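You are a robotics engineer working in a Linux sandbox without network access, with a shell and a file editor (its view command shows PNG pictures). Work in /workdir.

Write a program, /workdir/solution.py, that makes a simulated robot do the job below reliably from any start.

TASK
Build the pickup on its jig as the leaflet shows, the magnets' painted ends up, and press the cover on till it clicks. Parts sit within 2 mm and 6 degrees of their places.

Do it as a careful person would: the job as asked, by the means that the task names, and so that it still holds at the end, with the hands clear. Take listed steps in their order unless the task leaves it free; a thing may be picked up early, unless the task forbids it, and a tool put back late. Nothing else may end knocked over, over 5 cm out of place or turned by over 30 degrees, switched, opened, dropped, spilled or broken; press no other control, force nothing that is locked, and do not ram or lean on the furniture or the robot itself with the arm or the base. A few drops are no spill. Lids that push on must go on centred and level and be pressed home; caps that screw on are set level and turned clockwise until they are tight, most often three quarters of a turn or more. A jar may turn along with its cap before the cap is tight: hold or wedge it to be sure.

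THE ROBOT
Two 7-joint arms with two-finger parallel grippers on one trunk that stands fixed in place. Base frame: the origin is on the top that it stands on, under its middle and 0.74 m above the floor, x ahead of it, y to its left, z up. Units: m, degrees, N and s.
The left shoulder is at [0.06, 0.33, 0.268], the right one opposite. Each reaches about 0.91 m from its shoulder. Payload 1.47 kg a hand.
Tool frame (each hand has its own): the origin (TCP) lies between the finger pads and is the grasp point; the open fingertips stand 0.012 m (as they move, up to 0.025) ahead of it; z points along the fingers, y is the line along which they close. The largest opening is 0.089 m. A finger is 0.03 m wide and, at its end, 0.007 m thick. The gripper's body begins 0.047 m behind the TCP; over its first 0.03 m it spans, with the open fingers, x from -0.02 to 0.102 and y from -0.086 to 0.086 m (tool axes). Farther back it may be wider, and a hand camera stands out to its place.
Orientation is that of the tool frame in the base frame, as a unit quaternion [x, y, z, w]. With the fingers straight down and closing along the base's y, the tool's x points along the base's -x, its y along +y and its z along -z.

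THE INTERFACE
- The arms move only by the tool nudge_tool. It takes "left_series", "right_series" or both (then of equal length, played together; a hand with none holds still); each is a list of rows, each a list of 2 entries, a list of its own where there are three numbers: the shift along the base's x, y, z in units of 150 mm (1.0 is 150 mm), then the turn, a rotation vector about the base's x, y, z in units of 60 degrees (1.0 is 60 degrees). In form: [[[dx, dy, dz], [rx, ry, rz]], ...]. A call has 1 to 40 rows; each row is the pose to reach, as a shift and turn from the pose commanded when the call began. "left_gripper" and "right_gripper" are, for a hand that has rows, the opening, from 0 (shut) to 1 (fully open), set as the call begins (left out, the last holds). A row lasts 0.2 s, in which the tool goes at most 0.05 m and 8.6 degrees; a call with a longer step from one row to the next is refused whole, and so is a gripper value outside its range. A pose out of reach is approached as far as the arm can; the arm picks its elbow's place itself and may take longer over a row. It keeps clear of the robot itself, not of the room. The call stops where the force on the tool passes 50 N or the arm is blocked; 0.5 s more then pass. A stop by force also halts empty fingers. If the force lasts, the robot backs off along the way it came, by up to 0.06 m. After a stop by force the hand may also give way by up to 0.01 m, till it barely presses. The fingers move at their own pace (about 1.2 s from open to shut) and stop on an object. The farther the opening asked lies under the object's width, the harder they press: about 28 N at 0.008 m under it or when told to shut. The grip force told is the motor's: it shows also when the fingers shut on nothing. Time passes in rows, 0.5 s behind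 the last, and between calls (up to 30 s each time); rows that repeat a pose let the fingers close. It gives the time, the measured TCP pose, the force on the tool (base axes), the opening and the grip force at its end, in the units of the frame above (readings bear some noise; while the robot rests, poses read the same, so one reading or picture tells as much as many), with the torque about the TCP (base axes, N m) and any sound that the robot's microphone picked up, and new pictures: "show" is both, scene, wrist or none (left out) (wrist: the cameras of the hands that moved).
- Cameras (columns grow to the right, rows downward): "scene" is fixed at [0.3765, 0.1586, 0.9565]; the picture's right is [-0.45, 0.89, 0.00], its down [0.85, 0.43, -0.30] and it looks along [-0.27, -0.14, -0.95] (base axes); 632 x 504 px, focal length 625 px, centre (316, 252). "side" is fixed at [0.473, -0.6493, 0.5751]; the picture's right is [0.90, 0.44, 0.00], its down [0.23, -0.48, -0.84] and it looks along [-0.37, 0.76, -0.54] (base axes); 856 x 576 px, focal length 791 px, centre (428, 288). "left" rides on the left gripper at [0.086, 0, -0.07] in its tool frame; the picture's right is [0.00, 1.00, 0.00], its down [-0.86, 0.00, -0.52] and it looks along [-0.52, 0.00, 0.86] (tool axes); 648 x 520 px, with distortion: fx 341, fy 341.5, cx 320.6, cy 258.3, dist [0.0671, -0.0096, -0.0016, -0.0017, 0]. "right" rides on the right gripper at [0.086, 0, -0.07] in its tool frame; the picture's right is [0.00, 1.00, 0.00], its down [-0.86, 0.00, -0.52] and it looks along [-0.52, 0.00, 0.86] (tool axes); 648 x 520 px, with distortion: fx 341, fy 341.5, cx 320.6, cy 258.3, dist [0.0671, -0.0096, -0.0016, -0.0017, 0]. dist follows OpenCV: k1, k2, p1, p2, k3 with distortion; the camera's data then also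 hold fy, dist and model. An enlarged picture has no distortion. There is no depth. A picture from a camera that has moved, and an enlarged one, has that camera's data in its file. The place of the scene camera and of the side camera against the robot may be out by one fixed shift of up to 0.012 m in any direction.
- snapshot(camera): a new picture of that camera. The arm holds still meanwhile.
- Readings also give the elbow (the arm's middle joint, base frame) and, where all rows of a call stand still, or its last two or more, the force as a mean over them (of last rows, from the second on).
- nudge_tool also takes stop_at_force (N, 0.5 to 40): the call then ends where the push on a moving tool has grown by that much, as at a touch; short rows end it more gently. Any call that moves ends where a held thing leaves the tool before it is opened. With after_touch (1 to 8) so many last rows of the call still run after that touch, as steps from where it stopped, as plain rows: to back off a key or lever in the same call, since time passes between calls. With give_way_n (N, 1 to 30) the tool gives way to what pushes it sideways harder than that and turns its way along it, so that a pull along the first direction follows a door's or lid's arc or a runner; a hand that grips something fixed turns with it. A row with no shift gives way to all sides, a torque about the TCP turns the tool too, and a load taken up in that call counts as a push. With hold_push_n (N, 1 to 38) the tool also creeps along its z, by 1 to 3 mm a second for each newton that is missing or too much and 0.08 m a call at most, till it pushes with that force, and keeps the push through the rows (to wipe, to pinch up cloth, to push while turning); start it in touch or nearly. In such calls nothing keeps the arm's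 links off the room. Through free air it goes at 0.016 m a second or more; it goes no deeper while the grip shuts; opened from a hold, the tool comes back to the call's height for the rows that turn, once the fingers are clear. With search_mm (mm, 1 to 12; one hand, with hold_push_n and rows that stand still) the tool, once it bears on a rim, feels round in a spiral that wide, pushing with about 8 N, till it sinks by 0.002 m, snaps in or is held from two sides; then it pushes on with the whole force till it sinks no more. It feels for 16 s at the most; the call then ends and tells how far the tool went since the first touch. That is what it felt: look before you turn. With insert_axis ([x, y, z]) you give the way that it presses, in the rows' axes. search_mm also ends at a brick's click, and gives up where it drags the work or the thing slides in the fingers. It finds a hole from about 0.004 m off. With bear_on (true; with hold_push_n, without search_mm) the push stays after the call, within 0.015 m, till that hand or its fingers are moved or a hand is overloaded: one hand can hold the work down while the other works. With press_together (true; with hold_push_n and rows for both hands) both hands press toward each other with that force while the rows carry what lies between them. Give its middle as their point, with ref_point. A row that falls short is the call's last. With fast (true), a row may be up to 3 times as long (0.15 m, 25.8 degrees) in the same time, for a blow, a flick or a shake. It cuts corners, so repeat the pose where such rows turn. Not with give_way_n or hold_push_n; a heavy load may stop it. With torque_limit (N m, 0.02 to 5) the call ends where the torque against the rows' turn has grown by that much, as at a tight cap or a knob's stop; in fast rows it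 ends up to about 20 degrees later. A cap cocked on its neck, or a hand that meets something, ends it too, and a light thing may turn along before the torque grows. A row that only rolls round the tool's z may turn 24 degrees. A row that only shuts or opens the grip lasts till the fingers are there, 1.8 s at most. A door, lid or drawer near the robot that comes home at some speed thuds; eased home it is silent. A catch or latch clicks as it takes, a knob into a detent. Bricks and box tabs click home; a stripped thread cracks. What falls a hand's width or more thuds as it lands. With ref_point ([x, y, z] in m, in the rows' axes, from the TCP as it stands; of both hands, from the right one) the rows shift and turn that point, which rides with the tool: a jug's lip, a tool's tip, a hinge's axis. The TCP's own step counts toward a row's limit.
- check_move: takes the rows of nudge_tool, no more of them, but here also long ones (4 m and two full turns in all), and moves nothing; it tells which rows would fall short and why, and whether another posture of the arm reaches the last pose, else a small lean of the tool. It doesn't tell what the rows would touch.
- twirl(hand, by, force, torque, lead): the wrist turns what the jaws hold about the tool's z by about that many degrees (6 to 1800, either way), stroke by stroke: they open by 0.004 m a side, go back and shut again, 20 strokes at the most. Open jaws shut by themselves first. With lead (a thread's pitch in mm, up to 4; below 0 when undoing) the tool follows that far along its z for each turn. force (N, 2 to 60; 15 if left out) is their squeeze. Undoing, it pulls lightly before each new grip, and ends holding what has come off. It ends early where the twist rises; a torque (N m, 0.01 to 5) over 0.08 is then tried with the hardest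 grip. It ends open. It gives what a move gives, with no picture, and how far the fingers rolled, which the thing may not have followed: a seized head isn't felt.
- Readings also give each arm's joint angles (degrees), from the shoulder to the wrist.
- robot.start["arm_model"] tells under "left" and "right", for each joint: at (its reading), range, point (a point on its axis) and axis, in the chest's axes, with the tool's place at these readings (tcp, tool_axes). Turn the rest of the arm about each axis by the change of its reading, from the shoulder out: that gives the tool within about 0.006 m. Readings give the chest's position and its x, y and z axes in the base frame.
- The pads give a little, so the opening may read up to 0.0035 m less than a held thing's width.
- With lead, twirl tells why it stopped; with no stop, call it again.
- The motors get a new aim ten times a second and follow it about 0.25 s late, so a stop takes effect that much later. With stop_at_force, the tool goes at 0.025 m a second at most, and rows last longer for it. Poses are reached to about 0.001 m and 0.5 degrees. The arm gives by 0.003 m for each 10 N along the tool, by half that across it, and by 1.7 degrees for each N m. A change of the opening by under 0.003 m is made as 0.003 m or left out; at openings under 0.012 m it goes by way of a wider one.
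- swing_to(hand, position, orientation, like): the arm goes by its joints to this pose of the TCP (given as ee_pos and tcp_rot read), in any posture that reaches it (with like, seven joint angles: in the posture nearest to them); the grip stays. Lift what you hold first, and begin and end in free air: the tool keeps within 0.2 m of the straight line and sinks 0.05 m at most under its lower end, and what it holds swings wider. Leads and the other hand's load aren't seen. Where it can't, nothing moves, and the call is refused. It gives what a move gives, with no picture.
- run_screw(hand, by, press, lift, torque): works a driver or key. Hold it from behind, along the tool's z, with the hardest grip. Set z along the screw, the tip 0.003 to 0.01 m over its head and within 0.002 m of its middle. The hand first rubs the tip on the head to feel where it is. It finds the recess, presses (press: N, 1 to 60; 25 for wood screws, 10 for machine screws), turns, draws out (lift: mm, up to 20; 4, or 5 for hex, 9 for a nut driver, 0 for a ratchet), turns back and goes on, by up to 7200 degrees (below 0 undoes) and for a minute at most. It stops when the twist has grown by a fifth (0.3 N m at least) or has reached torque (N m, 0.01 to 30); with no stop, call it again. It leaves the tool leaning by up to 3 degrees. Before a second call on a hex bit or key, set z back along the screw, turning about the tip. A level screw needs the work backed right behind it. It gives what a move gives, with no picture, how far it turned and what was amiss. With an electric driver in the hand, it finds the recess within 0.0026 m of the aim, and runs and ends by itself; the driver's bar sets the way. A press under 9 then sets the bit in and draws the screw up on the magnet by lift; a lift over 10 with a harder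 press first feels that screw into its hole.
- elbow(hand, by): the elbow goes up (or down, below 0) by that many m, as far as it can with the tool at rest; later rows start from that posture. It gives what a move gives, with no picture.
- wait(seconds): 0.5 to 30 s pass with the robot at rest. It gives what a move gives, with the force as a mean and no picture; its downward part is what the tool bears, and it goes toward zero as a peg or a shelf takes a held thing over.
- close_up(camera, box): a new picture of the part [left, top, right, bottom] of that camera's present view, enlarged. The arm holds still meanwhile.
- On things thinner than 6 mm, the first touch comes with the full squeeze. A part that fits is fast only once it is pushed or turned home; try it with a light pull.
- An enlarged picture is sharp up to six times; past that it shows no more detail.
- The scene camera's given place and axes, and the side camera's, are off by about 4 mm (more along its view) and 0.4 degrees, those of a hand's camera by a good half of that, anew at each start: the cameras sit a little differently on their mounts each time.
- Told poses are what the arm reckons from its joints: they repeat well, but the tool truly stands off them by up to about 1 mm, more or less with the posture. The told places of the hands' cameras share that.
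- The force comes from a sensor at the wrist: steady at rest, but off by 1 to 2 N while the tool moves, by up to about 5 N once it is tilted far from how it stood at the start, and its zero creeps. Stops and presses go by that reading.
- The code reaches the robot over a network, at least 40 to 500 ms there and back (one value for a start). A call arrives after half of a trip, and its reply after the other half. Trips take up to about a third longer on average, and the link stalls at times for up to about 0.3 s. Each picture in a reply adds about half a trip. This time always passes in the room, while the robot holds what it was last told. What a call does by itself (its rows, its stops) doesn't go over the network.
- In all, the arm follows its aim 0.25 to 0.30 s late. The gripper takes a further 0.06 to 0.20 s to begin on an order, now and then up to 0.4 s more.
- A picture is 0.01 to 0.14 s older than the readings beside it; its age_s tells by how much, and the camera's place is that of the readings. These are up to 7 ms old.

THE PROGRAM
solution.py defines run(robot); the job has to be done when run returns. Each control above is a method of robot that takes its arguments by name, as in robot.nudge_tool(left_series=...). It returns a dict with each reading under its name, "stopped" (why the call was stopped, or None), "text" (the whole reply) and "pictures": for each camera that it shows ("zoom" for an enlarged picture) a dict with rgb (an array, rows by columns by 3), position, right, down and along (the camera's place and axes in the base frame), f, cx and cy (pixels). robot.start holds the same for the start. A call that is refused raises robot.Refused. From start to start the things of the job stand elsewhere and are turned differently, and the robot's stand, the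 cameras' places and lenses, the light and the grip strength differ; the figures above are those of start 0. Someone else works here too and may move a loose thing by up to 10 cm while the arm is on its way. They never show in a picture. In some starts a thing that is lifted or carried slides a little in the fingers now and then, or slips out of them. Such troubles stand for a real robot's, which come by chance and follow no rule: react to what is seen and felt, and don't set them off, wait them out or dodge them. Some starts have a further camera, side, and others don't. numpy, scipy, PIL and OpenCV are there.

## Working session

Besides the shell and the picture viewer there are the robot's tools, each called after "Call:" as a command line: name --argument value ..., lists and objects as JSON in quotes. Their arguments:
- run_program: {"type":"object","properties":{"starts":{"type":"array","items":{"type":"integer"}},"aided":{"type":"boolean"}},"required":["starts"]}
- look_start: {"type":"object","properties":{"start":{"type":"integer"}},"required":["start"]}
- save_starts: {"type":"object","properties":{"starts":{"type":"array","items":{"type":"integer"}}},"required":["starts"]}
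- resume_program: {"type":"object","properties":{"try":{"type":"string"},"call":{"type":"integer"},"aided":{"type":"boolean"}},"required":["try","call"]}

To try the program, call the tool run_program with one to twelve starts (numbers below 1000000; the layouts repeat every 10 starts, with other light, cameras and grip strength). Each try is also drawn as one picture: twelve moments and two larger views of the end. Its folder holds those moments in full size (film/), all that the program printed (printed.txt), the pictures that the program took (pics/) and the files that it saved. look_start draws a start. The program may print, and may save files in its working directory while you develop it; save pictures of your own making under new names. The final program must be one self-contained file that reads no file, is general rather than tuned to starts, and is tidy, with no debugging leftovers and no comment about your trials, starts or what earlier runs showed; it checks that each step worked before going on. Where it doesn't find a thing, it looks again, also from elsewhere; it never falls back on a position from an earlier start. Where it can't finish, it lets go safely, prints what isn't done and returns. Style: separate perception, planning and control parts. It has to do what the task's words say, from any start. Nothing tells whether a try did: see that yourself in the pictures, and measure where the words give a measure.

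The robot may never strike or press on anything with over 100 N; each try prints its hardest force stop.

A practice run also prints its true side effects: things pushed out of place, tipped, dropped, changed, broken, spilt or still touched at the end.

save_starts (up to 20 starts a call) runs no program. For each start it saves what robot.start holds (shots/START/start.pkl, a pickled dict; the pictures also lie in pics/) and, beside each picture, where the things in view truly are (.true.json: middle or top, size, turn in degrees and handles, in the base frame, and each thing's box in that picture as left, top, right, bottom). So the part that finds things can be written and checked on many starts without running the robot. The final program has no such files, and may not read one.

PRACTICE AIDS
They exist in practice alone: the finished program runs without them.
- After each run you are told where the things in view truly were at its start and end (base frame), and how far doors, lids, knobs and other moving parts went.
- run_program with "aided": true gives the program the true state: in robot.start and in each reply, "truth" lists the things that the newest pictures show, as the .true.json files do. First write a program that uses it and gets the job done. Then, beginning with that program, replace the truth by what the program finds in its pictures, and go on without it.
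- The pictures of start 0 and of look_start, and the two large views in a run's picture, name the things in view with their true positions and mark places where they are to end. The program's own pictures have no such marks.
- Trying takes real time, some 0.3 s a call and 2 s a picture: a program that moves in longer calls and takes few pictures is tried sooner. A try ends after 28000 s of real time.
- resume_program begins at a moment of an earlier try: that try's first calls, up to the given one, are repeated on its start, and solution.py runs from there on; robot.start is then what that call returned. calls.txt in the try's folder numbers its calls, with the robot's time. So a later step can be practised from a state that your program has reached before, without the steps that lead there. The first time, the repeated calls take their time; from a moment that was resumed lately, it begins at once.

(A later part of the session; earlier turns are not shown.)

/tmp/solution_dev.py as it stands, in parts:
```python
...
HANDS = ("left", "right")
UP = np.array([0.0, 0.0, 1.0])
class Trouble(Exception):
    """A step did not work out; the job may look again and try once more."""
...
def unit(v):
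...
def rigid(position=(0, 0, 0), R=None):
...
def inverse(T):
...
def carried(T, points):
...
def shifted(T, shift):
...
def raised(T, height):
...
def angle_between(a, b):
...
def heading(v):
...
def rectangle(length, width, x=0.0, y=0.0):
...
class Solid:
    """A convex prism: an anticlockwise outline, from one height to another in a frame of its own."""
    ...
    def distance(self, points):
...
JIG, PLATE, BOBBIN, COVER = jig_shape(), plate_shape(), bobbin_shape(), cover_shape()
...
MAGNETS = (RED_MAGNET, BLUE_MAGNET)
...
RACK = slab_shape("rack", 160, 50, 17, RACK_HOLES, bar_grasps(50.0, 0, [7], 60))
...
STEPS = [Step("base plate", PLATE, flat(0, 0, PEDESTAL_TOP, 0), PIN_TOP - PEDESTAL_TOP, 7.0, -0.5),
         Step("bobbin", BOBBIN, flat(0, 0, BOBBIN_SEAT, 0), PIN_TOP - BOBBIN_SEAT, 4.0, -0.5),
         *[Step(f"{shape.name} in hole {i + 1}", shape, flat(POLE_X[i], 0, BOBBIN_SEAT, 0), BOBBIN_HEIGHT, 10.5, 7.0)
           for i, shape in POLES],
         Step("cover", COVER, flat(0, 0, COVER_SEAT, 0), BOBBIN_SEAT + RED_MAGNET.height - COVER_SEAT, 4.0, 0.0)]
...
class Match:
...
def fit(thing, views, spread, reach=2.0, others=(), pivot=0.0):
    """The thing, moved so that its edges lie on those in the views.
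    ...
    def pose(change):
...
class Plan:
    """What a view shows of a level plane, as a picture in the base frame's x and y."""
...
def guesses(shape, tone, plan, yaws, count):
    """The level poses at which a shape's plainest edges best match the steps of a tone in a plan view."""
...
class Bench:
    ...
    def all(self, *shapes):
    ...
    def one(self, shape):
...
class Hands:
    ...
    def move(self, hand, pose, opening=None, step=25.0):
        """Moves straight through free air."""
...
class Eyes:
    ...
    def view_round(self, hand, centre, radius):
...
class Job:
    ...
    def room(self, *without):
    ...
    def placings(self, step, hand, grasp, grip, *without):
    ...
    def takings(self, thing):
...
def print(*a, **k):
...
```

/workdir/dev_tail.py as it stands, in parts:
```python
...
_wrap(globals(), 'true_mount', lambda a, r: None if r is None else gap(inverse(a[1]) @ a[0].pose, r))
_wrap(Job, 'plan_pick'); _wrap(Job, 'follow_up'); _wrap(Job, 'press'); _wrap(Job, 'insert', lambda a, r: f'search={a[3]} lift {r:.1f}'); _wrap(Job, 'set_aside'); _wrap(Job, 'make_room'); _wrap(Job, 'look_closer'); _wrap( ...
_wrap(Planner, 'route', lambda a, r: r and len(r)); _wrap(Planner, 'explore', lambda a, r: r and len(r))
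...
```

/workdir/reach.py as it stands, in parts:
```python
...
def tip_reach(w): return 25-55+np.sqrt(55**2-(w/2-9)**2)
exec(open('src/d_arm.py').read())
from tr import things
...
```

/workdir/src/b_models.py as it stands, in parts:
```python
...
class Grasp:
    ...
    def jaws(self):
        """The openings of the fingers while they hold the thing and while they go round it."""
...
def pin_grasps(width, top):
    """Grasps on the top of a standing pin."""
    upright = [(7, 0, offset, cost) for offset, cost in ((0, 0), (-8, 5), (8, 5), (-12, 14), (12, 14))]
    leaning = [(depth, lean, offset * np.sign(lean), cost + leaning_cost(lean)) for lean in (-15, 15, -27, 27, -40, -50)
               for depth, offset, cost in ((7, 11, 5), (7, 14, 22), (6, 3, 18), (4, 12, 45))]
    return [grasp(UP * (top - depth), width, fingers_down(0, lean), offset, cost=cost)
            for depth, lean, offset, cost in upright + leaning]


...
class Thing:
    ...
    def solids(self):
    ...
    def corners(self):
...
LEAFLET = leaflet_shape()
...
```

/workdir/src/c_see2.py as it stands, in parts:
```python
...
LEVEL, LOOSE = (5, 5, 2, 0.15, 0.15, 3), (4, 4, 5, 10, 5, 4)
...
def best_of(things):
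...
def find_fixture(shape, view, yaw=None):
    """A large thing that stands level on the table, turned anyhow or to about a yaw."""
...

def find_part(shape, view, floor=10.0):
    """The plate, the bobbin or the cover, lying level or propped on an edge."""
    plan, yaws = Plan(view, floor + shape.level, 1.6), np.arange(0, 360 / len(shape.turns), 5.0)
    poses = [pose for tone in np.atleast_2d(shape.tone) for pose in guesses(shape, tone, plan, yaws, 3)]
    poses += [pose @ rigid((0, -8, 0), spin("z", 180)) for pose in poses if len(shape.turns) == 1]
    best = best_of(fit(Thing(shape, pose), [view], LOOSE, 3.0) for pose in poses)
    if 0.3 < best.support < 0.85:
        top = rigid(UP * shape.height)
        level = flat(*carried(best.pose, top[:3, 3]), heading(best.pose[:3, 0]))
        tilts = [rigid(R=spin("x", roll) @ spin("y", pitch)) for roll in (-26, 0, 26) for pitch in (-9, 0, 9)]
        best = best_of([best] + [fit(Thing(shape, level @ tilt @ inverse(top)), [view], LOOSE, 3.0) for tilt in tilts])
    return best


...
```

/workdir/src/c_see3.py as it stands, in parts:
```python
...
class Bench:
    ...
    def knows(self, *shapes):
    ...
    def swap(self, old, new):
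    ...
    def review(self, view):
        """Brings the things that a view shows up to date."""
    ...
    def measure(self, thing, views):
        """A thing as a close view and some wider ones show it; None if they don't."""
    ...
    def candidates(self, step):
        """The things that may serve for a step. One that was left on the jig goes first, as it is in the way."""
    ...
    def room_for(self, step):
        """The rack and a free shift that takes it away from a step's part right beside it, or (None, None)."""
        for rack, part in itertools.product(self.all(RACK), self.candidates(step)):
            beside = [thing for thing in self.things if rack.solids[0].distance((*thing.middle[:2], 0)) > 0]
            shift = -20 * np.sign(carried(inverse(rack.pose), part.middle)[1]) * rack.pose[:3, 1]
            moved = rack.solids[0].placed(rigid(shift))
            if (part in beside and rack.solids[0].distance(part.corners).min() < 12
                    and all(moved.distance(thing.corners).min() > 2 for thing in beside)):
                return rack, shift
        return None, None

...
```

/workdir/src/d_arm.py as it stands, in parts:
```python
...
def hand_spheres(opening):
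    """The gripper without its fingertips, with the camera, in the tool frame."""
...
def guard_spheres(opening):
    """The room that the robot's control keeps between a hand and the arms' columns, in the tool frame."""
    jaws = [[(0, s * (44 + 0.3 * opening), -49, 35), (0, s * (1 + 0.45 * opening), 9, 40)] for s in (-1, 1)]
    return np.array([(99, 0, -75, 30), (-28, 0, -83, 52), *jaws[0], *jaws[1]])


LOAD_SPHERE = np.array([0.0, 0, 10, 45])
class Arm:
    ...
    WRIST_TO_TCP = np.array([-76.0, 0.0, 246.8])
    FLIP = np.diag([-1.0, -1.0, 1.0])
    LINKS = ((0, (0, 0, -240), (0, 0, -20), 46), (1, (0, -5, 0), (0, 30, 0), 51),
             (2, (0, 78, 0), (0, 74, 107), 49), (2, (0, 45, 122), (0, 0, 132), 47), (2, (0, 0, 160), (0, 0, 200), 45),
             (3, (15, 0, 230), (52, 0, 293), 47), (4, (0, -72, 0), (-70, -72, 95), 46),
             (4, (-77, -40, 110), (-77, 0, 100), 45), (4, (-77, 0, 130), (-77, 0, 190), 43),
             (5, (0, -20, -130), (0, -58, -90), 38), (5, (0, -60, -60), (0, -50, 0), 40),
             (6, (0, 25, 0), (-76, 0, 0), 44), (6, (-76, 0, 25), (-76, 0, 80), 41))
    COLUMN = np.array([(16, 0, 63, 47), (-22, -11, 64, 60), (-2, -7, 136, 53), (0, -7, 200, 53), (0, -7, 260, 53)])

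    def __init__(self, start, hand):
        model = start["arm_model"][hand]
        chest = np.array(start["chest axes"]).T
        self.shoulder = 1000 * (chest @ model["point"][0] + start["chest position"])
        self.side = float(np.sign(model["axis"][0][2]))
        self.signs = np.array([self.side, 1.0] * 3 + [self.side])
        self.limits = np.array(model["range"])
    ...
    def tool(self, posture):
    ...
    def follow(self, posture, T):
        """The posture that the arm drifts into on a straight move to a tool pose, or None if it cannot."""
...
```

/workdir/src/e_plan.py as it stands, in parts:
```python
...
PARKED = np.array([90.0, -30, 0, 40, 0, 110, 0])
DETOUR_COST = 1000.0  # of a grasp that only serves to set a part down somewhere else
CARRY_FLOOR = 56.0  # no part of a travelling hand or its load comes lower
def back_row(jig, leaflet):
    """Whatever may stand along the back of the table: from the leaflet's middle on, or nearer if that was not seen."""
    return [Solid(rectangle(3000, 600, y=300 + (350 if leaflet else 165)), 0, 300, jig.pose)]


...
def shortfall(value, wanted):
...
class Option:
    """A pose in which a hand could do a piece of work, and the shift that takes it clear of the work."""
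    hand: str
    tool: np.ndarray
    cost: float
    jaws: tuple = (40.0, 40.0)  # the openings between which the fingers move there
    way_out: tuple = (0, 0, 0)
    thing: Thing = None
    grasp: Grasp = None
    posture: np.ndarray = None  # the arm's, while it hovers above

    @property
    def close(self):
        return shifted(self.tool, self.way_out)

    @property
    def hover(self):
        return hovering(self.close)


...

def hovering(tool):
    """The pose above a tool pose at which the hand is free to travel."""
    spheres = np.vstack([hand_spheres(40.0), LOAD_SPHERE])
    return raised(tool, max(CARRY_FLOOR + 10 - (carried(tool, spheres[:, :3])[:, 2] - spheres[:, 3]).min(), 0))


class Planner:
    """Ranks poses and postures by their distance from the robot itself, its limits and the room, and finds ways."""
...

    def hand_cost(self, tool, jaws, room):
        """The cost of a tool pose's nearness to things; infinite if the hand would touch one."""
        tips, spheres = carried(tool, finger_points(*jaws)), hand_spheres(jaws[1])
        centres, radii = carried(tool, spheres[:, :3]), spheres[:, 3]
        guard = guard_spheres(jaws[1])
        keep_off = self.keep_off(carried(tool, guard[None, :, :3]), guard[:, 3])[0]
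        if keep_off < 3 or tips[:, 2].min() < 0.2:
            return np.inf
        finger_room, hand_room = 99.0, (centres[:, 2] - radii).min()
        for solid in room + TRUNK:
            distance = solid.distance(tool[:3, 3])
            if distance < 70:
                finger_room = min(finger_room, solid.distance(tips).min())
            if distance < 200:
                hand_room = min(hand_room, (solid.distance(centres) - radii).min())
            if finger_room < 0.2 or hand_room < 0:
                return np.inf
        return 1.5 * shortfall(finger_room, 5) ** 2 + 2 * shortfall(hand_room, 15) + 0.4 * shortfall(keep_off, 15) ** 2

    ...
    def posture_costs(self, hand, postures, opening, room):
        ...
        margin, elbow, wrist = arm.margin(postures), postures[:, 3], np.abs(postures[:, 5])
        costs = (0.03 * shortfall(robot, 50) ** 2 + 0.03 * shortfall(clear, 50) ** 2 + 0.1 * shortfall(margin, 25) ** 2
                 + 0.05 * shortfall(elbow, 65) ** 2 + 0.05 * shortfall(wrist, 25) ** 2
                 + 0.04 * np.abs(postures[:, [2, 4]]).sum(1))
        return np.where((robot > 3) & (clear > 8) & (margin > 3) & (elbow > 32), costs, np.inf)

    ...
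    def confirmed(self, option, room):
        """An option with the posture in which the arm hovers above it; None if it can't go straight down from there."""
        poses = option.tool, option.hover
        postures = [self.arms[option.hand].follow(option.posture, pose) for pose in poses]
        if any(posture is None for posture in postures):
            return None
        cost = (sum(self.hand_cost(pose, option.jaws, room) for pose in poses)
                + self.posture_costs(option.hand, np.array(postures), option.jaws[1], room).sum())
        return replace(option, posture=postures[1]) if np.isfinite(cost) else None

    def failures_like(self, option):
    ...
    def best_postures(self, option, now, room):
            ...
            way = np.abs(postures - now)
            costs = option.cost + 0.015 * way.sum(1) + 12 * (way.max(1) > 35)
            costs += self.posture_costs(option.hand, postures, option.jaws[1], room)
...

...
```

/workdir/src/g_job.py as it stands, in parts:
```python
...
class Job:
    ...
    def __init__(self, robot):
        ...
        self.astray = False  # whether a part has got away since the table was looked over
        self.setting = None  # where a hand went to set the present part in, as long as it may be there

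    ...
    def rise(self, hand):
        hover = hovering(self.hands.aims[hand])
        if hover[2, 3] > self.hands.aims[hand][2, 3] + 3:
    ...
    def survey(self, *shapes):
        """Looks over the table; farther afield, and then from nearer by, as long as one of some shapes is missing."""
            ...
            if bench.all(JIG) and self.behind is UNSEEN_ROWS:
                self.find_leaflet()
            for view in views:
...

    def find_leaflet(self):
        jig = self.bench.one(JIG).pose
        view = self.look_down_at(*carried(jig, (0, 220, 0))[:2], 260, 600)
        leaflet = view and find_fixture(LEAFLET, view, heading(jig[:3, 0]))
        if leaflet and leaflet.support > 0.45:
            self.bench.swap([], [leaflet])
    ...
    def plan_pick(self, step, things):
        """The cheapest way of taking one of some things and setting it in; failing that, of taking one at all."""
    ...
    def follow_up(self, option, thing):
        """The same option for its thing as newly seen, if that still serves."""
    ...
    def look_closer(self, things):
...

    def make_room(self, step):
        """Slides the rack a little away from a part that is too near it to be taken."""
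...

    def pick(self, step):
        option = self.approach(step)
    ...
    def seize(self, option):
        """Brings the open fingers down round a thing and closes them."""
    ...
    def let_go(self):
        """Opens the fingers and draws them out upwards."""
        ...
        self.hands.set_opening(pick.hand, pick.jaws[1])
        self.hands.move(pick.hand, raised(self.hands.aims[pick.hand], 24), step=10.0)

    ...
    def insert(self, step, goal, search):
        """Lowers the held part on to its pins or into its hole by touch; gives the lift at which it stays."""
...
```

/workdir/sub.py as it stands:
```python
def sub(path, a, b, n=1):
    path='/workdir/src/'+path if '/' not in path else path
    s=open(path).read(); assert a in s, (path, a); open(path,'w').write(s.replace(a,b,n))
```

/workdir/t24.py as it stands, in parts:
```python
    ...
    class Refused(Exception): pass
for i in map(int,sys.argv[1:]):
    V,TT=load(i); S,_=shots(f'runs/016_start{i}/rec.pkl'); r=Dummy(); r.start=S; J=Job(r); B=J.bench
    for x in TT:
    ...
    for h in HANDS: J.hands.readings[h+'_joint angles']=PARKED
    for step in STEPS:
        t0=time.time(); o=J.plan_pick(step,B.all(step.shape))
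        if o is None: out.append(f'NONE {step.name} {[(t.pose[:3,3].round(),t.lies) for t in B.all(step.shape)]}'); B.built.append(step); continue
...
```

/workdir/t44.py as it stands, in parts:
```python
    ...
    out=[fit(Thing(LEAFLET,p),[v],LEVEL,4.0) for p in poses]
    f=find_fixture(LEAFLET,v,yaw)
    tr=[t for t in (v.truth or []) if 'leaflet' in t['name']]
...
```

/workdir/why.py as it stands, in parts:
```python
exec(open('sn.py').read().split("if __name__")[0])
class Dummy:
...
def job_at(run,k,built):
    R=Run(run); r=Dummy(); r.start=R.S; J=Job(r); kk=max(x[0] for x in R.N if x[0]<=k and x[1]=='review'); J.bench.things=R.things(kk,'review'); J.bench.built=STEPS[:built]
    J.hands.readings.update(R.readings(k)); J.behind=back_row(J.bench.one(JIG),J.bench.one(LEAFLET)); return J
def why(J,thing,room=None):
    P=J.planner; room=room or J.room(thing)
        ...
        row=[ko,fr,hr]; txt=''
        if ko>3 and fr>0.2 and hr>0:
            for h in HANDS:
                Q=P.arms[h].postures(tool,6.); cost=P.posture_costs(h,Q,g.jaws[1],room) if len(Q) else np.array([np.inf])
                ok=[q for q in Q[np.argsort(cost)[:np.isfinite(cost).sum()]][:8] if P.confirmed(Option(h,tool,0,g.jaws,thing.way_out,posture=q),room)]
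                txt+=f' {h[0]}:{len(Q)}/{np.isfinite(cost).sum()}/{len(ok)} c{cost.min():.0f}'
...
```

```bash
cd /workdir && grep "leant" runs/021_start7/log.txt | sed -E 's/ +/ /g' | cut -c1-220
cat > /tmp/e1.py <<'E'
import sys; sys.path.insert(0,'/workdir')
from sub import sub
sub('d_arm.py','''    jaws = [[(0, s * (44 + 0.3 * opening), -49, 35), (0, s * (1 + 0.45 * opening), 9, 40)] for s in (-1, 1)]
    return np.array([(99, 0, -75, 30), (-28, 0, -83, 52), *jaws[0], *jaws[1]])''',
'''    jaws = [[(0, s * (42.6 + 0.3 * opening), -47, 36.5), (0, s * (0.45 * opening - 2.6), 9.7, 43.8)] for s in (-1, 1)]
    return np.array([(97, 0, -75, 32), (-28, 0, -87, 52), *jaws[0], *jaws[1]])''')
sub('d_arm.py','''[(16, 0, 63, 47), (-22, -11, 64, 60), (-2, -7, 136, 53), (0, -7, 200, 53), (0, -7, 260, 53)]''',
'''[(16, 0, 64, 47), (-23, -6, 67, 54), (-9, 2, 127, 42), (11, -4, 139, 43), (-4, 3, 188, 50), (0, 0, 250, 53)]''')
sub('e_plan.py','''    """Whatever may stand along the back of the table: from the leaflet's middle on, or nearer if that was not seen."""
    return [Solid(rectangle(3000, 600, y=300 + (350 if leaflet else 165)), 0, 300, jig.pose)]''',
'''    """Whatever may stand along the back of the table, and wherever the leaflet may stand if it was not seen."""
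    stand = LEAFLET.solids[0]
    unseen = [] if leaflet else [Solid(stand.outline, -400, 400, jig.pose @ rigid((0, 165, 0)) @ stand.pose)]
    return [Solid(rectangle(3000, 600, y=650), 0, 300, jig.pose)] + unseen''')
sub('e_plan.py','''    posture: np.ndarray = None  # the arm's, while it hovers above

    @property
    def close(self):
        return shifted(self.tool, self.way_out)

    @property
    def hover(self):
        return hovering(self.close)
''','''    hover: np.ndarray = None  # the pose above it at which the hand is free to travel
    posture: np.ndarray = None  # the arm's, while it hovers

    @property
    def close(self):
        return shifted(self.tool, self.way_out)
''')
sub('e_plan.py','''def hovering(tool):
    """The pose above a tool pose at which the hand is free to travel."""
    spheres = np.vstack([hand_spheres(40.0), LOAD_SPHERE])
    return raised(tool, max(CARRY_FLOOR + 10 - (carried(tool, spheres[:, :3])[:, 2] - spheres[:, 3]).min(), 0))


''','')
sub('e_plan.py','''    def hand_cost(self, tool, jaws, room):''','''    def slanted(self, tool, shift, opening):
        """A shift upwards, slanted in the plane of the pads as far as the hand needs to get past the columns."""
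        guard, across = guard_spheres(opening), tool[:3, 1]
        nearest = min(self.arms.values(), key=lambda arm: np.linalg.norm(arm.shoulder - tool[:3, 3]))
        outward = unit((tool[:3, 3] - nearest.shoulder) * [1, 1, 0])
        for slant in np.linspace(0, 0.6, 7):
            way = shift + slant * np.linalg.norm(shift) * (outward - across * (across @ outward))
            keep_off = self.keep_off(carried(tool, guard[:, :3]) + np.linspace(0, way, 8)[:, None], guard[:, 3])
            if keep_off.min() > min(keep_off[0] - 0.5, 8):
                break
        return way

    def hovering(self, tool, opening):
        """The pose above a tool pose at which the hand is free to travel."""
        spheres = np.vstack([hand_spheres(40.0), LOAD_SPHERE])
        rise = max(CARRY_FLOOR + 10 - (carried(tool, spheres[:, :3])[:, 2] - spheres[:, 3]).min(), 0)
        return shifted(tool, self.slanted(tool, UP * rise, opening))

    def hand_cost(self, tool, jaws, room):''')
sub('e_plan.py','if keep_off < 3 or tips','if keep_off < 1.5 or tips')
sub('e_plan.py','0.4 * shortfall(keep_off, 15) ** 2','0.6 * shortfall(keep_off, 13) ** 2')
sub('e_plan.py','''        """An option with the posture in which the arm hovers above it; None if it can't go straight down from there."""
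        poses = option.tool, option.hover
        postures = [self.arms[option.hand].follow(option.posture, pose) for pose in poses]
        if any(posture is None for posture in postures):
            return None
        cost = (sum(self.hand_cost(pose, option.jaws, room) for pose in poses)
                + self.posture_costs(option.hand, np.array(postures), option.jaws[1], room).sum())
        return replace(option, posture=postures[1]) if np.isfinite(cost) else None
''','''        """An option with the pose and the posture in which the arm hovers above it; None if it can't go down from there."""
        opening = option.jaws[1]
        if option.thing and option.thing.corners[:, 2].min() < 3:
            option = replace(option, way_out=self.slanted(option.tool, option.thing.way_out, opening))
        hover = self.hovering(option.close, opening)
        postures = [self.arms[option.hand].follow(option.posture, pose) for pose in (option.tool, hover)]
        if any(posture is None for posture in postures):
            return None
        cost = (sum(self.hand_cost(pose, option.jaws, room) for pose in [option.tool, *np.linspace(option.close, hover, 4)])
                + self.posture_costs(option.hand, np.array(postures), opening, room).sum())
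        return replace(option, hover=hover, posture=postures[1]) if np.isfinite(cost) else None
''')
sub('e_plan.py','''        costs = (0.03 * shortfall(robot, 50) ** 2 + 0.03 * shortfall(clear, 50) ** 2 + 0.1''','''        costs = (0.03 * shortfall(robot, 50) ** 2 + 0.05 * shortfall(clear, 60) ** 2 + 0.1''')
sub('e_plan.py','(robot > 3) & (clear > 8)','(robot > 3) & (clear > 24)')
sub('g_job.py','''        hover = hovering(self.hands.aims[hand])''','''        hover = self.planner.hovering(self.hands.aims[hand], self.hands.opening(hand))''')
sub('g_job.py','''        self.hands.move(pick.hand, raised(self.hands.aims[pick.hand], 24), step=10.0)''','''        tool = self.hands.aims[pick.hand]
        self.hands.move(pick.hand, shifted(tool, self.planner.slanted(tool, UP * 24, pick.jaws[1])), step=10.0)''')
sub('g_job.py','''        leaflet = view and find_fixture(LEAFLET, view, heading(jig[:3, 0]))
        if leaflet and leaflet.support > 0.45:''','''        leaflet = view and find_leaflet(view, jig)
        if leaflet and leaflet.support > 0.45:''')
sub('g_job.py','def find_leaflet(self):','def look_behind_jig(self):')
sub('g_job.py','self.find_leaflet()','self.look_behind_jig()')
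sub('c_see2.py','''def find_part(shape''','''def find_leaflet(view, jig_pose):
    """The leaflet, which stands behind the jig and faces about the same way."""
    yaws = heading(jig_pose[:3, 0]) + np.arange(-42, 43, 1.5)
    poses = guesses(LEAFLET, LEAFLET.tone, Plan(view, LEAFLET.level, 2.5), yaws, 60)
    behind = [pose for pose in poses if carried(inverse(jig_pose), pose[:3, 3])[1] > 120]
    return best_of(fit(Thing(LEAFLET, pose), [view], LEVEL, 4.0) for pose in behind[:6])


def find_part(shape''')
sub('b_models.py','''((7, 11, 5), (7, 14, 22), (6, 3, 18), (4, 12, 45))''','''((7, 11, 5), (7, 14, 22), (6, 3, 18), (4, 12, 45), (6, -5, 28), (5.5, -11, 40))''')
E
python3 /tmp/e1.py; sed -i "s/_wrap(Job, 'find_leaflet'/_wrap(Job, 'look_behind_jig'/" dev_tail.py; sed -i 's/f=find_fixture(LEAFLET,v,yaw)/f=find_leaflet(v,jig.pose)/; s/print(run,\[.*for t in out\],/print(run,/' t44.py; python3 t44.py 024_start0 022_start0 022_start1 024_start2 024_start3 024_start5 024_start7 022_start8 024_start9; (python3 t24.py 0 1 2 3 4 > o1.txt & python3 t24.py 5 6 7 8 9 > o2.txt; wait); cat o1.txt o2.txt
```

```text
[247 372] nudge l [187. -58.1 78.3] w 6.4 F [ 0.6 -1.7 -0.7] [ 44 71 17 63 24 128 -147] the left forearm leant on something, up to 11 N
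[249 374] nudge l [186.7 -57.9 70.1] w 6.4 F [ 0.6 -1.4 -0.5] [ 44 73 17 62 23 128 -147] stop_at_force=4 the left forearm leant on something, up to 5 N | stopped in row 7 (left hand): the force on the tool changed by as 
[256 381] nudge l [185.5 -58.1 63.6] w 12.8 F [ 0.3 -2. -1.1] [ 43 73 18 63 23 127 -147] the left forearm leant on something, up to 5 N
[257 383] nudge l [186. -56.8 87.3] w 12.8 F [ 0.6 -1.7 -0.9] [ 42 69 18 66 23 127 -146] the left forearm leant on something, up to 5 N
024_start0 -> 0.76 [-198.   27.] ([-0.196, 0.026, 0.133], None)
022_start0 -> 0.78 [-202.   34.] ([-0.196, 0.026, 0.133], None)
022_start1 -> 0.67 [ 483. -177.] ([0.477, -0.176, 0.133], None)
024_start2 -> 0.67 [509. -10.] ([0.501, -0.013, 0.133], None)
024_start3 -> 0.71 [507. -39.] ([0.502, -0.035, 0.133], None)
024_start5 -> 0.7 [463. -58.] ([0.462, -0.066, 0.133], None)
024_start7 -> 0.67 [503. -26.] ([0.499, -0.031, 0.133], None)
022_start8 -> 0.7 [ 500. -123.] ([0.496, -0.121, 0.133], None)
024_start9 -> 0.76 [ 507. -114.] ([0.505, -0.114, 0.133], None)
0 base:l c139 l23 g45 5s | bobb:l c137 l24 g89 ko10 | red :r c42 l0 g0 | red :r c31 l0 g0 | blue:l c46 l0 g5 8s | blue:r c52 l0 g0 6s | blue:r c41 l0 g5 ko18 | blue:r c99 l27 g33 ko11 | cove:r c173 l25 g8 9s
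1 base:r c123 l37 g26 | bobb:l c34 l2 g0 | red :l c55 l27 g27 ko9 | red :r c90 l27 g27 ko11 | blue:r c72 l0 g14 5s | blue:r c60 l15 g17 ko13 3s | blue:r c60 l0 g14 | blue:l c66 l27 g27 ko9 | cove:l c50 l7 g0
2 base:r c77 l11 g14 | bobb:r c48 l1 g0 | red :l c44 l0 g5 | red :l c52 l15 g28 | blue:l c39 l0 g0 | blue:l c45 l0 g5 | blue:l c29 l0 g0 | blue:l c45 l0 g5 | cove:l c30 l9 g0
3 base:r c63 l13 g14 | bobb:r c38 l0 g0 | red :l c48 l0 g14 | red :l c56 l27 g27 ko9 | blue:l c53 l0 g0 7s | blue:l c41 l0 g5 | blue:l c46 l0 g5 ko17 | blue:l c67 l27 g27 ko11 | cove:r c58 l30 g8
4 base:r c84 l1 g0 | bobb:r c32 l0 g0 | red :l c33 l0 g0 | red :l c44 l0 g5 | blue:l c45 l0 g5 6s | blue:l c40 l0 g5 6s | blue:l c47 l0 g5 5s | blue:r c72 l27 g27 5s | cove:l c73 l13 g22 4s
5 base:r c112 l24 g14 | bobb:r c45 l1 g0 | red :l c66 l0 g14 | red :r c62 l0 g14 | blue:l c43 l0 g0 | blue:l c61 l15 g17 ko12 | blue:r c203 l27 g40 ko2 | NONE blue magnet in hole 6 [(array([ 153., -347.,    0.]), False)] | cove:l c28 l2 g0
6 base:r c82 l1 g0 | bobb:r c45 l0 g0 | red :l c33 l0 g0 | red :l c107 l0 g0 LYING yaw135 [  35.   62.   31.   78.    7.  130. -148.] | blue:l c63 l0 g5 7s | blue:l c41 l0 g5 | blue:l c29 l0 g0 | blue:l c43 l15 g11 ko16 | cove:l c44 l8 g0
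7 base:r c71 l2 g0 | bobb:r c40 l1 g0 | red :l c32 l0 g0 | red :l c23 l0 g0 | blue:l c34 l0 g0 | blue:l c55 l15 g17 ko11 | blue:l c75 l0 g14 | blue:l c1074 l0 g50 LYING yaw88 [72. 35.  3. 86. -2. 59. 54.] | cove:r c46 l11 g0
8 base:r c118 l37 g42 | bobb:l c37 l1 g0 | red :l c29 l15 g11 | red :r c57 l40 g29 | blue:l c37 l0 g5 | blue:l c45 l0 g0 | blue:l c64 l27 g27 ko10 | blue:r c87 l27 g27 ko10 | cove:l c47 l1 g0
9 base:r c72 l13 g14 | bobb:r c21 l1 g0 | red :l c31 l0 g0 | red :l c45 l0 g14 ko12 | blue:l c52 l15 g17 ko15 | blue:l c39 l0 g14 | blue:l c73 l27 g27 ko13 | blue:l c130 l27 g27 ko4 | cove:r c52 l7 g0
```

```bash
cd /workdir && python3 - <<'E'
s=open('t24.py').read()
a,b=s.split("for i in map(int,sys.argv[1:]):\n")
body,rest=b.split("    for step in STEPS:\n")
open('lay.py','w').write(a+"def layout(i):\n"+body+"    return J\n"+"def why"+open('why.py').read().split("def why")[1].split("if __name__")[0].replace("thing.way_out,posture=q","thing.way_out,thing,posture=q")+'''
def show(J,thing,step,n=12):
    L=[x for x in why(J,thing) if x[3]]
    print(thing.shape.name,thing.pose[:3,3].round(),len(L))
    for g,tool,row,txt in sorted(L,key=lambda x:x[0].cost+J.planner.hand_cost(x[1],x[0].jaws,J.room(thing)))[:n]:
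        pl=[next(J.placings(step,h,g,inverse(g.tool),thing),None) for h in HANDS]
        print(f' c{g.cost:.0f} h{J.planner.hand_cost(tool,g.jaws,J.room(thing)):.0f}',tool[:3,3].round(),'lean',round(angle_between(tool[:3,2],-UP)),'x',round(heading(tool[:3,0])),np.round(row,1),txt,'place',[p and round(p.cost) for p in pl])
''')
E
sed -i 's/if ko>3 and/if ko>1.5 and/' lay.py
cat > t49.py <<'E'
exec(open('lay.py').read())
J=layout(5); B=J.bench; B.built=STEPS[:6]
B.things=[t for t in B.things if t.shape not in (PLATE,BOBBIN) and (t.shape not in MAGNETS or t.pose[0,3]<160)]
print(B.one(RACK).pose[:3,3],heading(B.one(RACK).pose[:3,0]))
for t in B.all(*MAGNETS): show(J,t,STEPS[6]); print(carried(inverse(B.one(RACK).pose),t.pose[:3,3]))
J=layout(0); show(J,J.bench.one(PLATE),STEPS[0],8)
E
python3 t49.py
```

```text
[ 184. -330.    0.] -91.0
blue magnet [ 153. -347.    0.] 0
[ 17.54 -30.7    0.  ]
blue magnet [ 139. -381.    0.] 1
 c40 h115 [ 146. -385.   36.] lean 27 x -30 [ 1.5  0.8 10.7]  l:0/0/0 cinf r:97/72/6 c10 place [19, 17]
[ 51.78 -44.1    0.  ]
base plate [ 185. -177.   19.] 48
 c0 h0 [ 190. -176.   42.] lean 3 x 92 [83.4  7.2 24.3]  l:55/46/8 c2 r:87/51/8 c9 place [128, 122]
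 c0 h0 [ 190. -176.   42.] lean 3 x -88 [66.8  7.2 24.3]  l:55/46/8 c0 r:87/55/8 c9 place [125, 127]
 c7 h0 [ 190. -173.   44.] lean 11 x 92 [76.5  6.3 25.5]  l:47/33/8 c3 r:56/44/7 c7 place [116, 120]
 c7 h0 [ 190. -180.   44.] lean 13 x -87 [73.5  6.1 25.6]  l:67/57/8 c2 r:87/67/7 c8 place [115, 114]
 c14 h0 [ 190. -180.   44.] lean 13 x 93 [88.8  6.1 25.6]  l:67/57/8 c2 r:88/69/8 c9 place [117, 111]
 c14 h0 [ 190. -178.   44.] lean 23 x 91 [60.3  5.1 25.6]  l:26/18/8 c7 r:58/28/8 c17 place [103, 117]
 c14 h0 [ 190. -173.   44.] lean 11 x -88 [56.   6.3 25.5]  l:47/35/8 c0 r:58/50/7 c7 place [110, 120]
 c14 h0 [ 190. -174.   44.] lean 25 x -86 [89.3  4.9 25.4]  l:99/77/8 c5 r:82/65/8 c6 place [None, None]
```

```bash
cd /workdir && cat > t49.py <<'E'
exec(open('lay.py').read())
J=layout(5); B=J.bench; B.built=STEPS[:6]
B.things=[t for t in B.things if t.shape not in (PLATE,BOBBIN) and (t.shape not in MAGNETS or t.pose[0,3]<160)]
show(J,B.one(RACK),STEPS[6],0); o=next(J.takings(B.one(RACK))); print(o.hand,o.cost,o.tool[:3,3],o.posture)
B.one(RACK).pose[0,3]+=32
for t in B.all(*MAGNETS): show(J,t,STEPS[6],7)
J=layout(9); B=J.bench; B.built=STEPS[:7]; print(B.one(RACK).pose[:3,3],heading(B.one(RACK).pose[:3,0]),[t.pose[:3,3].round() for t in B.all(*MAGNETS)])
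B.things=[t for t in B.things if t.shape not in (PLATE,BOBBIN) and (t.shape not in MAGNETS or np.linalg.norm(t.pose[:2,3]-[145,-268])<5)]
for t in B.all(*MAGNETS): show(J,t,STEPS[7],5); print(carried(inverse(B.one(RACK).pose),t.pose[:3,3]))
E
python3 t49.py
```

```text
rack [ 184. -330.    0.] 10
left 56.54348267935043 [ 185.06 -269.03   31.33] [123.64  33.49 -50.47 111.49  58.58  33.38 -54.33]
blue magnet [ 153. -347.    0.] 21
 c50 h18 [ 168. -351.   33.] lean 27 x -15 [ 7.8  3.9 14.2]  l:0/0/0 cinf r:95/76/6 c8 place [20, 19]
 c50 h21 [ 169. -347.   33.] lean 27 x 0 [ 7.1  3.9 15.6]  l:21/20/0 c22 r:97/71/6 c8 place [20, 19]
 c62 h10 [ 174. -347.   31.] lean 27 x 0 [12.8  1.7 10.2]  l:22/20/0 c25 r:97/73/8 c8 place [19, 18]
 c62 h14 [ 173. -352.   31.] lean 27 x -15 [13.5  1.7  9. ]  l:0/0/0 cinf r:95/76/7 c8 place [19, 18]
 c50 h27 [ 167. -355.   33.] lean 27 x -30 [ 6.7  3.9 13.5]  l:0/0/0 cinf r:93/70/5 c8 place [20, 19]
 c62 h15 [ 168. -362.   31.] lean 27 x -45 [10.3  1.7  9.6]  l:0/0/0 cinf r:92/65/5 c8 place [19, 18]
 c62 h15 [ 171. -358.   31.] lean 27 x -30 [12.3  1.7  8.8]  l:0/0/0 cinf r:94/71/6 c8 place [19, 18]
blue magnet [ 139. -381.    0.] 26
 c50 h7 [ 150. -392.   33.] lean 27 x -45 [ 9.7  3.9 23.4]  l:0/0/0 cinf r:95/65/6 c8 place [20, 19]
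 c50 h8 [ 153. -389.   33.] lean 27 x -30 [ 9.5  3.9 22.9]  l:0/0/0 cinf r:95/76/6 c8 place [20, 19]
 c62 h0 [ 150. -399.   31.] lean 27 x -60 [14.   1.7 21.2]  l:0/0/0 cinf r:91/57/3 c9 place [19, 18]
 c62 h0 [ 154. -396.   31.] lean 27 x -45 [15.5  1.7 20. ]  l:0/0/0 cinf r:96/68/6 c8 place [19, 18]
 c62 h0 [ 157. -392.   31.] lean 27 x -30 [15.2  1.7 18.9]  l:0/0/0 cinf r:95/75/6 c8 place [19, 18]
 c62 h0 [ 159. -386.   31.] lean 27 x -15 [13.6  1.7 19.3]  l:0/0/0 cinf r:94/77/5 c8 place [19, 18]
 c50 h13 [ 147. -395.   33.] lean 27 x -60 [ 8.4  3.9 23.4]  l:0/0/0 cinf r:92/56/4 c9 place [20, 19]
[ 177. -280.    0.] -90.0 [array([  99., -220.,    0.]), array([ 208., -333.,    0.]), array([ 135., -225.,    0.]), array([ 225., -312.,    0.]), array([ 145., -268.,    0.]), array([ 141., -247.,    0.])]
blue magnet [ 145. -268.    0.] 9
 c46 h59 [ 150. -268.   40.] lean 40 x 180 [ 4.3  2.4 13.2]  l:30/23/8 c29 r:94/71/5 c35 place [19, 23]
 c27 h83 [ 146. -268.   39.] lean 27 x 0 [ 3.7  0.7 13.1]  l:32/24/8 c4 r:94/60/7 c11 place [15, 19]
 c74 h44 [ 155. -268.   39.] lean 50 x 180 [ 7.   1.8 11.6]  l:27/27/8 c4 r:95/71/6 c7 place [19, 22]
 c69 h61 [ 151. -266.   42.] lean 40 x -165 [ 5.7  0.7 15. ]  l:31/23/8 c31 r:96/75/6 c36 place [19, 21]
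 c69 h62 [ 152. -268.   42.] lean 40 x 180 [ 4.9  1.1 15. ]  l:30/23/8 c27 r:95/72/5 c33 place [19, 21]
[-12. -32.   0.]
```

```bash
cd /workdir && cat > /tmp/e2.py <<'E'
import sys; sys.path.insert(0,'/workdir')
from sub import sub
s=open('/workdir/src/g_job.py').read()
a=s.index("    def make_room(self, step):"); b=s.index("    def pick(self, step):")
s=s[:a]+'''    def close_in(self, option):
        """Brings a hand close over a thing, looking ever more closely; gives the option anew, or None if it is off."""
        bench, eyes = self.bench, self.eyes
        self.hover(option, option.jaws[1])
        wide = eyes.view_round(option.hand, option.thing.middle, 100)
        bench.review(wide)
        thing = bench.nearest(option.thing.shape, option.thing.middle, 20)
        option = thing and self.follow_up(option, thing)
        if not option:
            return None
        self.hands.move(option.hand, option.hover)
        self.hands.move(option.hand, option.close)
        measured = bench.measure(thing, [eyes.view_round(option.hand, thing.middle, 52), wide])
        bench.swap([thing], [measured] if measured else [])
        return measured and self.follow_up(option, measured)

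    def make_room(self, step):
        """Slides the rack, once, a little away from a part that is hard to take beside it; tells whether it did."""
        rack, shift = self.bench.room_for(step)
        option = rack and not self.rack_slid and next(self.takings(rack), None)
        option = option and self.close_in(option)
        if not option:
            return False
        self.seize(option)
        self.rack_slid = self.astray = True
        try:
            self.hands.move(option.hand, shifted(self.hands.aims[option.hand], shift), step=3.0)
        finally:
            self.bench.swap([], [replace(option.thing, pose=self.hands.tool(option.hand) @ self.hold.grip)])
            self.let_go()
        return True

    def approach(self, step):
        """Chooses how to take a step's part and brings the hand close over it."""
        bench, shape = self.bench, step.shape
        for _ in range(5):
            if self.astray or not bench.knows(JIG, shape):
                self.survey(JIG, shape)
            option = self.plan_pick(step, bench.candidates(step))
            if not option or option.cost > AWKWARD_COST:
                self.look_closer(bench.candidates(step))
                option = self.plan_pick(step, bench.candidates(step)) or self.plan_pick(step, bench.all(shape))
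            if (not option or option.cost > AWKWARD_COST) and self.make_room(step):
                continue
            if not option:
                self.astray = True
                raise Trouble("there is no way of taking it")
            self.planner.shunned.append(option)
            if option := self.close_in(option):
                return option
            self.planner.shunned.pop()
        raise Trouble("it could not be made out well enough to take it")

'''+s[b:]
open('/workdir/src/g_job.py','w').write(s)
sub('g_job.py','''        self.setting = None  # where a hand''','''        self.rack_slid = False
        self.setting = None  # where a hand''')
sub('e_plan.py','''DETOUR_COST = 1000.0''','''AWKWARD_COST = 160.0  # above which a grasp is worth a closer look, or making room for
DETOUR_COST = 1000.0''')
sub('c_see3.py','shift = -20 * np.sign','shift = -32 * np.sign')
sub('c_see3.py','''rack.solids[0].distance(part.corners).min() < 12
                    and all(moved.distance(thing.corners).min() > 2 for thing in beside)''','''rack.solids[0].distance(part.corners).min() < 20
                    and all(moved.distance(thing.corners).min() > 20 for thing in beside)''')
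sub('e_plan.py','costs = option.cost + 0.015 * way.sum(1)','costs = option.cost + 0.015 * way.sum(1) + 0.1 * shortfall(150, way[:, 0])')
E
python3 /tmp/e2.py; grep -n "shortfall(150" src/e_plan.py; sh mk.sh
```

```text
200:            costs = option.cost + 0.015 * way.sum(1) + 0.1 * shortfall(150, way[:, 0]) + 12 * (way.max(1) > 35)
```

Call:
run_program --starts '[0,5,9,1]' --aided true

```text
start 0: the program ran to its end; ended at 469 s after 297 calls; force stops 0; side effects: none; picture: runs/026_start0/film.png
truly, at the start (base frame, m): copper base plate middle [0.188, -0.175, 0.018], turned 92.0 degrees; wound bobbin middle [0.113, -0.235, 0.017], turned 162.0 degrees; blue-tipped pole magnet middle [0.219, -0.036, 0.01], turned 3.0 degrees; red-tipped pole magnet middle [0.166, 0.228, 0.011], turned -4.0 degrees; red-tipped pole magnet middle [0.165, 0.171, 0.011], turned 44.0 degrees; blue-tipped pole magnet middle [0.075, 0.136, 0.01], turned -132.0 degrees; blue-tipped pole magnet middle [0.123, 0.216, 0.02], turned -90.0 degrees; pickup cover middle [0.023, -0.14, 0.013], turned -77.0 degrees; pickup parts board middle [0.125, -0.178, 0.009], turned 92.0 degrees; pickup jig middle [0.133, -0.03, 0.019], turned 90.0 degrees; magnet rack middle [0.123, 0.18, 0.009], turned 90.0 degrees
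truly, at the end (base frame, m): copper base plate middle [0.137, -0.031, 0.028], turned 90.0 degrees; wound bobbin middle [0.137, -0.031, 0.037], turned 90.0 degrees; blue-tipped pole magnet middle [0.133, -0.046, 0.039], turned -20.0 degrees; blue-tipped pole magnet middle [0.132, -0.004, 0.039], turned -75.0 degrees; red-tipped pole magnet middle [0.133, -0.025, 0.04], turned 75.0 degrees; red-tipped pole magnet middle [0.133, -0.036, 0.04], turned -45.0 degrees; blue-tipped pole magnet middle [0.133, -0.015, 0.039], turned -166.0 degrees; blue-tipped pole magnet middle [0.132, -0.057, 0.039], turned -75.0 degrees; pickup cover middle [0.133, -0.031, 0.039], turned -90.0 degrees
[297] real 847 cpu 96 sim 468.4

start 5: the program ran to its end; ended at 651 s after 359 calls; force stops 0; side effects: none; picture: runs/026_start5/film.png
truly, at the start (base frame, m): copper base plate middle [0.116, 0.054, 0.018], turned -93.0 degrees; wound bobbin middle [0.18, 0.05, 0.017], turned -93.0 degrees; blue-tipped pole magnet middle [0.28, -0.29, 0.01], turned -118.0 degrees; blue-tipped pole magnet middle [0.153, -0.347, 0.01], turned 29.0 degrees; red-tipped pole magnet middle [0.214, -0.308, 0.011], turned 69.0 degrees; red-tipped pole magnet middle [0.215, -0.366, 0.011], turned -122.0 degrees; blue-tipped pole magnet middle [0.184, -0.318, 0.02], turned 89.0 degrees; blue-tipped pole magnet middle [0.139, -0.381, 0.01], turned 173.0 degrees; pickup cover middle [0.241, 0.047, 0.016], turned -93.0 degrees; pickup leaflet middle [0.462, -0.066, 0.133], turned -83.0 degrees; red plug middle [0.219, -0.75, 0.006], turned 90.0 degrees; red plug middle [0.259, -0.75, 0.006], turned 86.0 degrees; red patch lead middle [0.239, -0.667, 0.003]; blue plug middle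 [0.301, -0.75, 0.006], turned 125.0 degrees; blue patch lead middle [0.321, -0.666, 0.003]; blue plug middle [0.341, -0.75, 0.006], turned 87.0 degrees
truly, at the end (base frame, m): copper base plate middle [0.163, -0.12, 0.028], turned -90.0 degrees; wound bobbin middle [0.163, -0.121, 0.037], turned -90.0 degrees; blue-tipped pole magnet middle [0.167, -0.105, 0.039], turned -137.0 degrees; blue-tipped pole magnet middle [0.167, -0.146, 0.039], turned -61.0 degrees; red-tipped pole magnet middle [0.167, -0.125, 0.04], turned -16.0 degrees; red-tipped pole magnet middle [0.167, -0.115, 0.04], turned -46.0 degrees; blue-tipped pole magnet middle [0.167, -0.136, 0.039], turned 135.0 degrees; blue-tipped pole magnet middle [0.167, -0.094, 0.039], turned -103.0 degrees; pickup cover middle [0.167, -0.121, 0.039], turned -90.0 degrees
[359] real 1070 cpu 92 sim 650.4

start 9: the program ran to its end; ended at 393 s after 272 calls; force stops 0; side effects: none; picture: runs/026_start9/film.png
truly, at the start (base frame, m): copper base plate middle [0.117, 0.088, 0.018], turned -88.0 degrees; wound bobbin middle [0.181, 0.09, 0.017], turned -88.0 degrees; blue-tipped pole magnet middle [0.099, -0.22, 0.01], turned 129.0 degrees; blue-tipped pole magnet middle [0.208, -0.333, 0.01], turned -140.0 degrees; red-tipped pole magnet middle [0.135, -0.225, 0.011], turned 116.0 degrees; red-tipped pole magnet middle [0.225, -0.312, 0.011], turned -142.0 degrees; blue-tipped pole magnet middle [0.145, -0.268, 0.01], turned 119.0 degrees; blue-tipped pole magnet middle [0.141, -0.247, 0.01], turned 18.0 degrees; pickup cover middle [0.31, 0.057, 0.012], turned 31.0 degrees; pickup leaflet middle [0.505, -0.114, 0.133], turned -80.0 degrees; yellow patch lead middle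 [0.403, -0.616, 0.003]; blue patch lead middle [0.321, -0.616, 0.003]; red patch lead middle [0.239, -0.617, 0.003]; yellow plug middle [0.383, -0.7, 0.006], turned 96.0 degrees; blue plug middle [0.341, -0.7, 0.006], turned 87.0 degrees; yellow plug middle [0.423, -0.7, 0.006], turned 65.0 degrees
truly, at the end (base frame, m): copper base plate middle [0.163, -0.07, 0.028], turned -90.0 degrees; wound bobbin middle [0.163, -0.07, 0.037], turned -90.0 degrees; blue-tipped pole magnet middle [0.167, -0.055, 0.039], turned -6.0 degrees; blue-tipped pole magnet middle [0.167, -0.086, 0.039], turned 133.0 degrees; red-tipped pole magnet middle [0.167, -0.075, 0.04], turned 82.0 degrees; red-tipped pole magnet middle [0.167, -0.065, 0.04], turned -95.0 degrees; blue-tipped pole magnet middle [0.167, -0.096, 0.039], turned 22.0 degrees; blue-tipped pole magnet middle [0.167, -0.044, 0.039], turned 66.0 degrees; pickup cover middle [0.167, -0.071, 0.039], turned 90.0 degrees
[272] real 713 cpu 69 sim 393.2

start 1: the program ran to its end; ended at 434 s after 294 calls; force stops 0; side effects: none; picture: runs/026_start1/film.png
truly, at the start (base frame, m): copper base plate middle [0.116, 0.02, 0.018], turned -88.0 degrees; wound bobbin middle [0.18, 0.022, 0.017], turned -88.0 degrees; blue-tipped pole magnet middle [0.103, -0.237, 0.01], turned -164.0 degrees; blue-tipped pole magnet middle [0.208, -0.401, 0.01], turned 106.0 degrees; red-tipped pole magnet middle [0.177, -0.344, 0.021], turned 90.0 degrees; red-tipped pole magnet middle [0.144, -0.406, 0.011], turned 37.0 degrees; blue-tipped pole magnet middle [0.215, -0.369, 0.01], turned -91.0 degrees; blue-tipped pole magnet middle [0.134, -0.431, 0.01], turned -4.0 degrees; pickup cover middle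 [0.24, 0.025, 0.016], turned -88.0 degrees; pickup leaflet middle [0.477, -0.176, 0.133], turned -76.0 degrees; red plug middle [0.219, -0.8, 0.006], turned 90.0 degrees; red patch lead middle [0.24, -0.717, 0.003]; red plug middle [0.259, -0.8, 0.006], turned 86.0 degrees; blue plug middle [0.301, -0.8, 0.006], turned 125.0 degrees; blue patch lead middle [0.321, -0.716, 0.003]; blue plug middle [0.341, -0.8, 0.006], turned 87.0 degrees
truly, at the end (base frame, m): copper base plate middle [0.163, -0.17, 0.028], turned -90.0 degrees; wound bobbin middle [0.163, -0.17, 0.037], turned -90.0 degrees; blue-tipped pole magnet middle [0.167, -0.196, 0.039], turned -166.0 degrees; blue-tipped pole magnet middle [0.167, -0.144, 0.039], turned 178.0 degrees; red-tipped pole magnet middle [0.167, -0.165, 0.04], turned 1.0 degrees; red-tipped pole magnet middle [0.167, -0.175, 0.04], turned 142.0 degrees; blue-tipped pole magnet middle [0.167, -0.155, 0.039], turned -9.0 degrees; blue-tipped pole magnet middle [0.167, -0.186, 0.039], turned 143.0 degrees; pickup cover middle [0.167, -0.17, 0.039], turned -90.0 degrees
[15] base plate: no clear way for the right arm
[294] real 758 cpu 75 sim 434.4
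```

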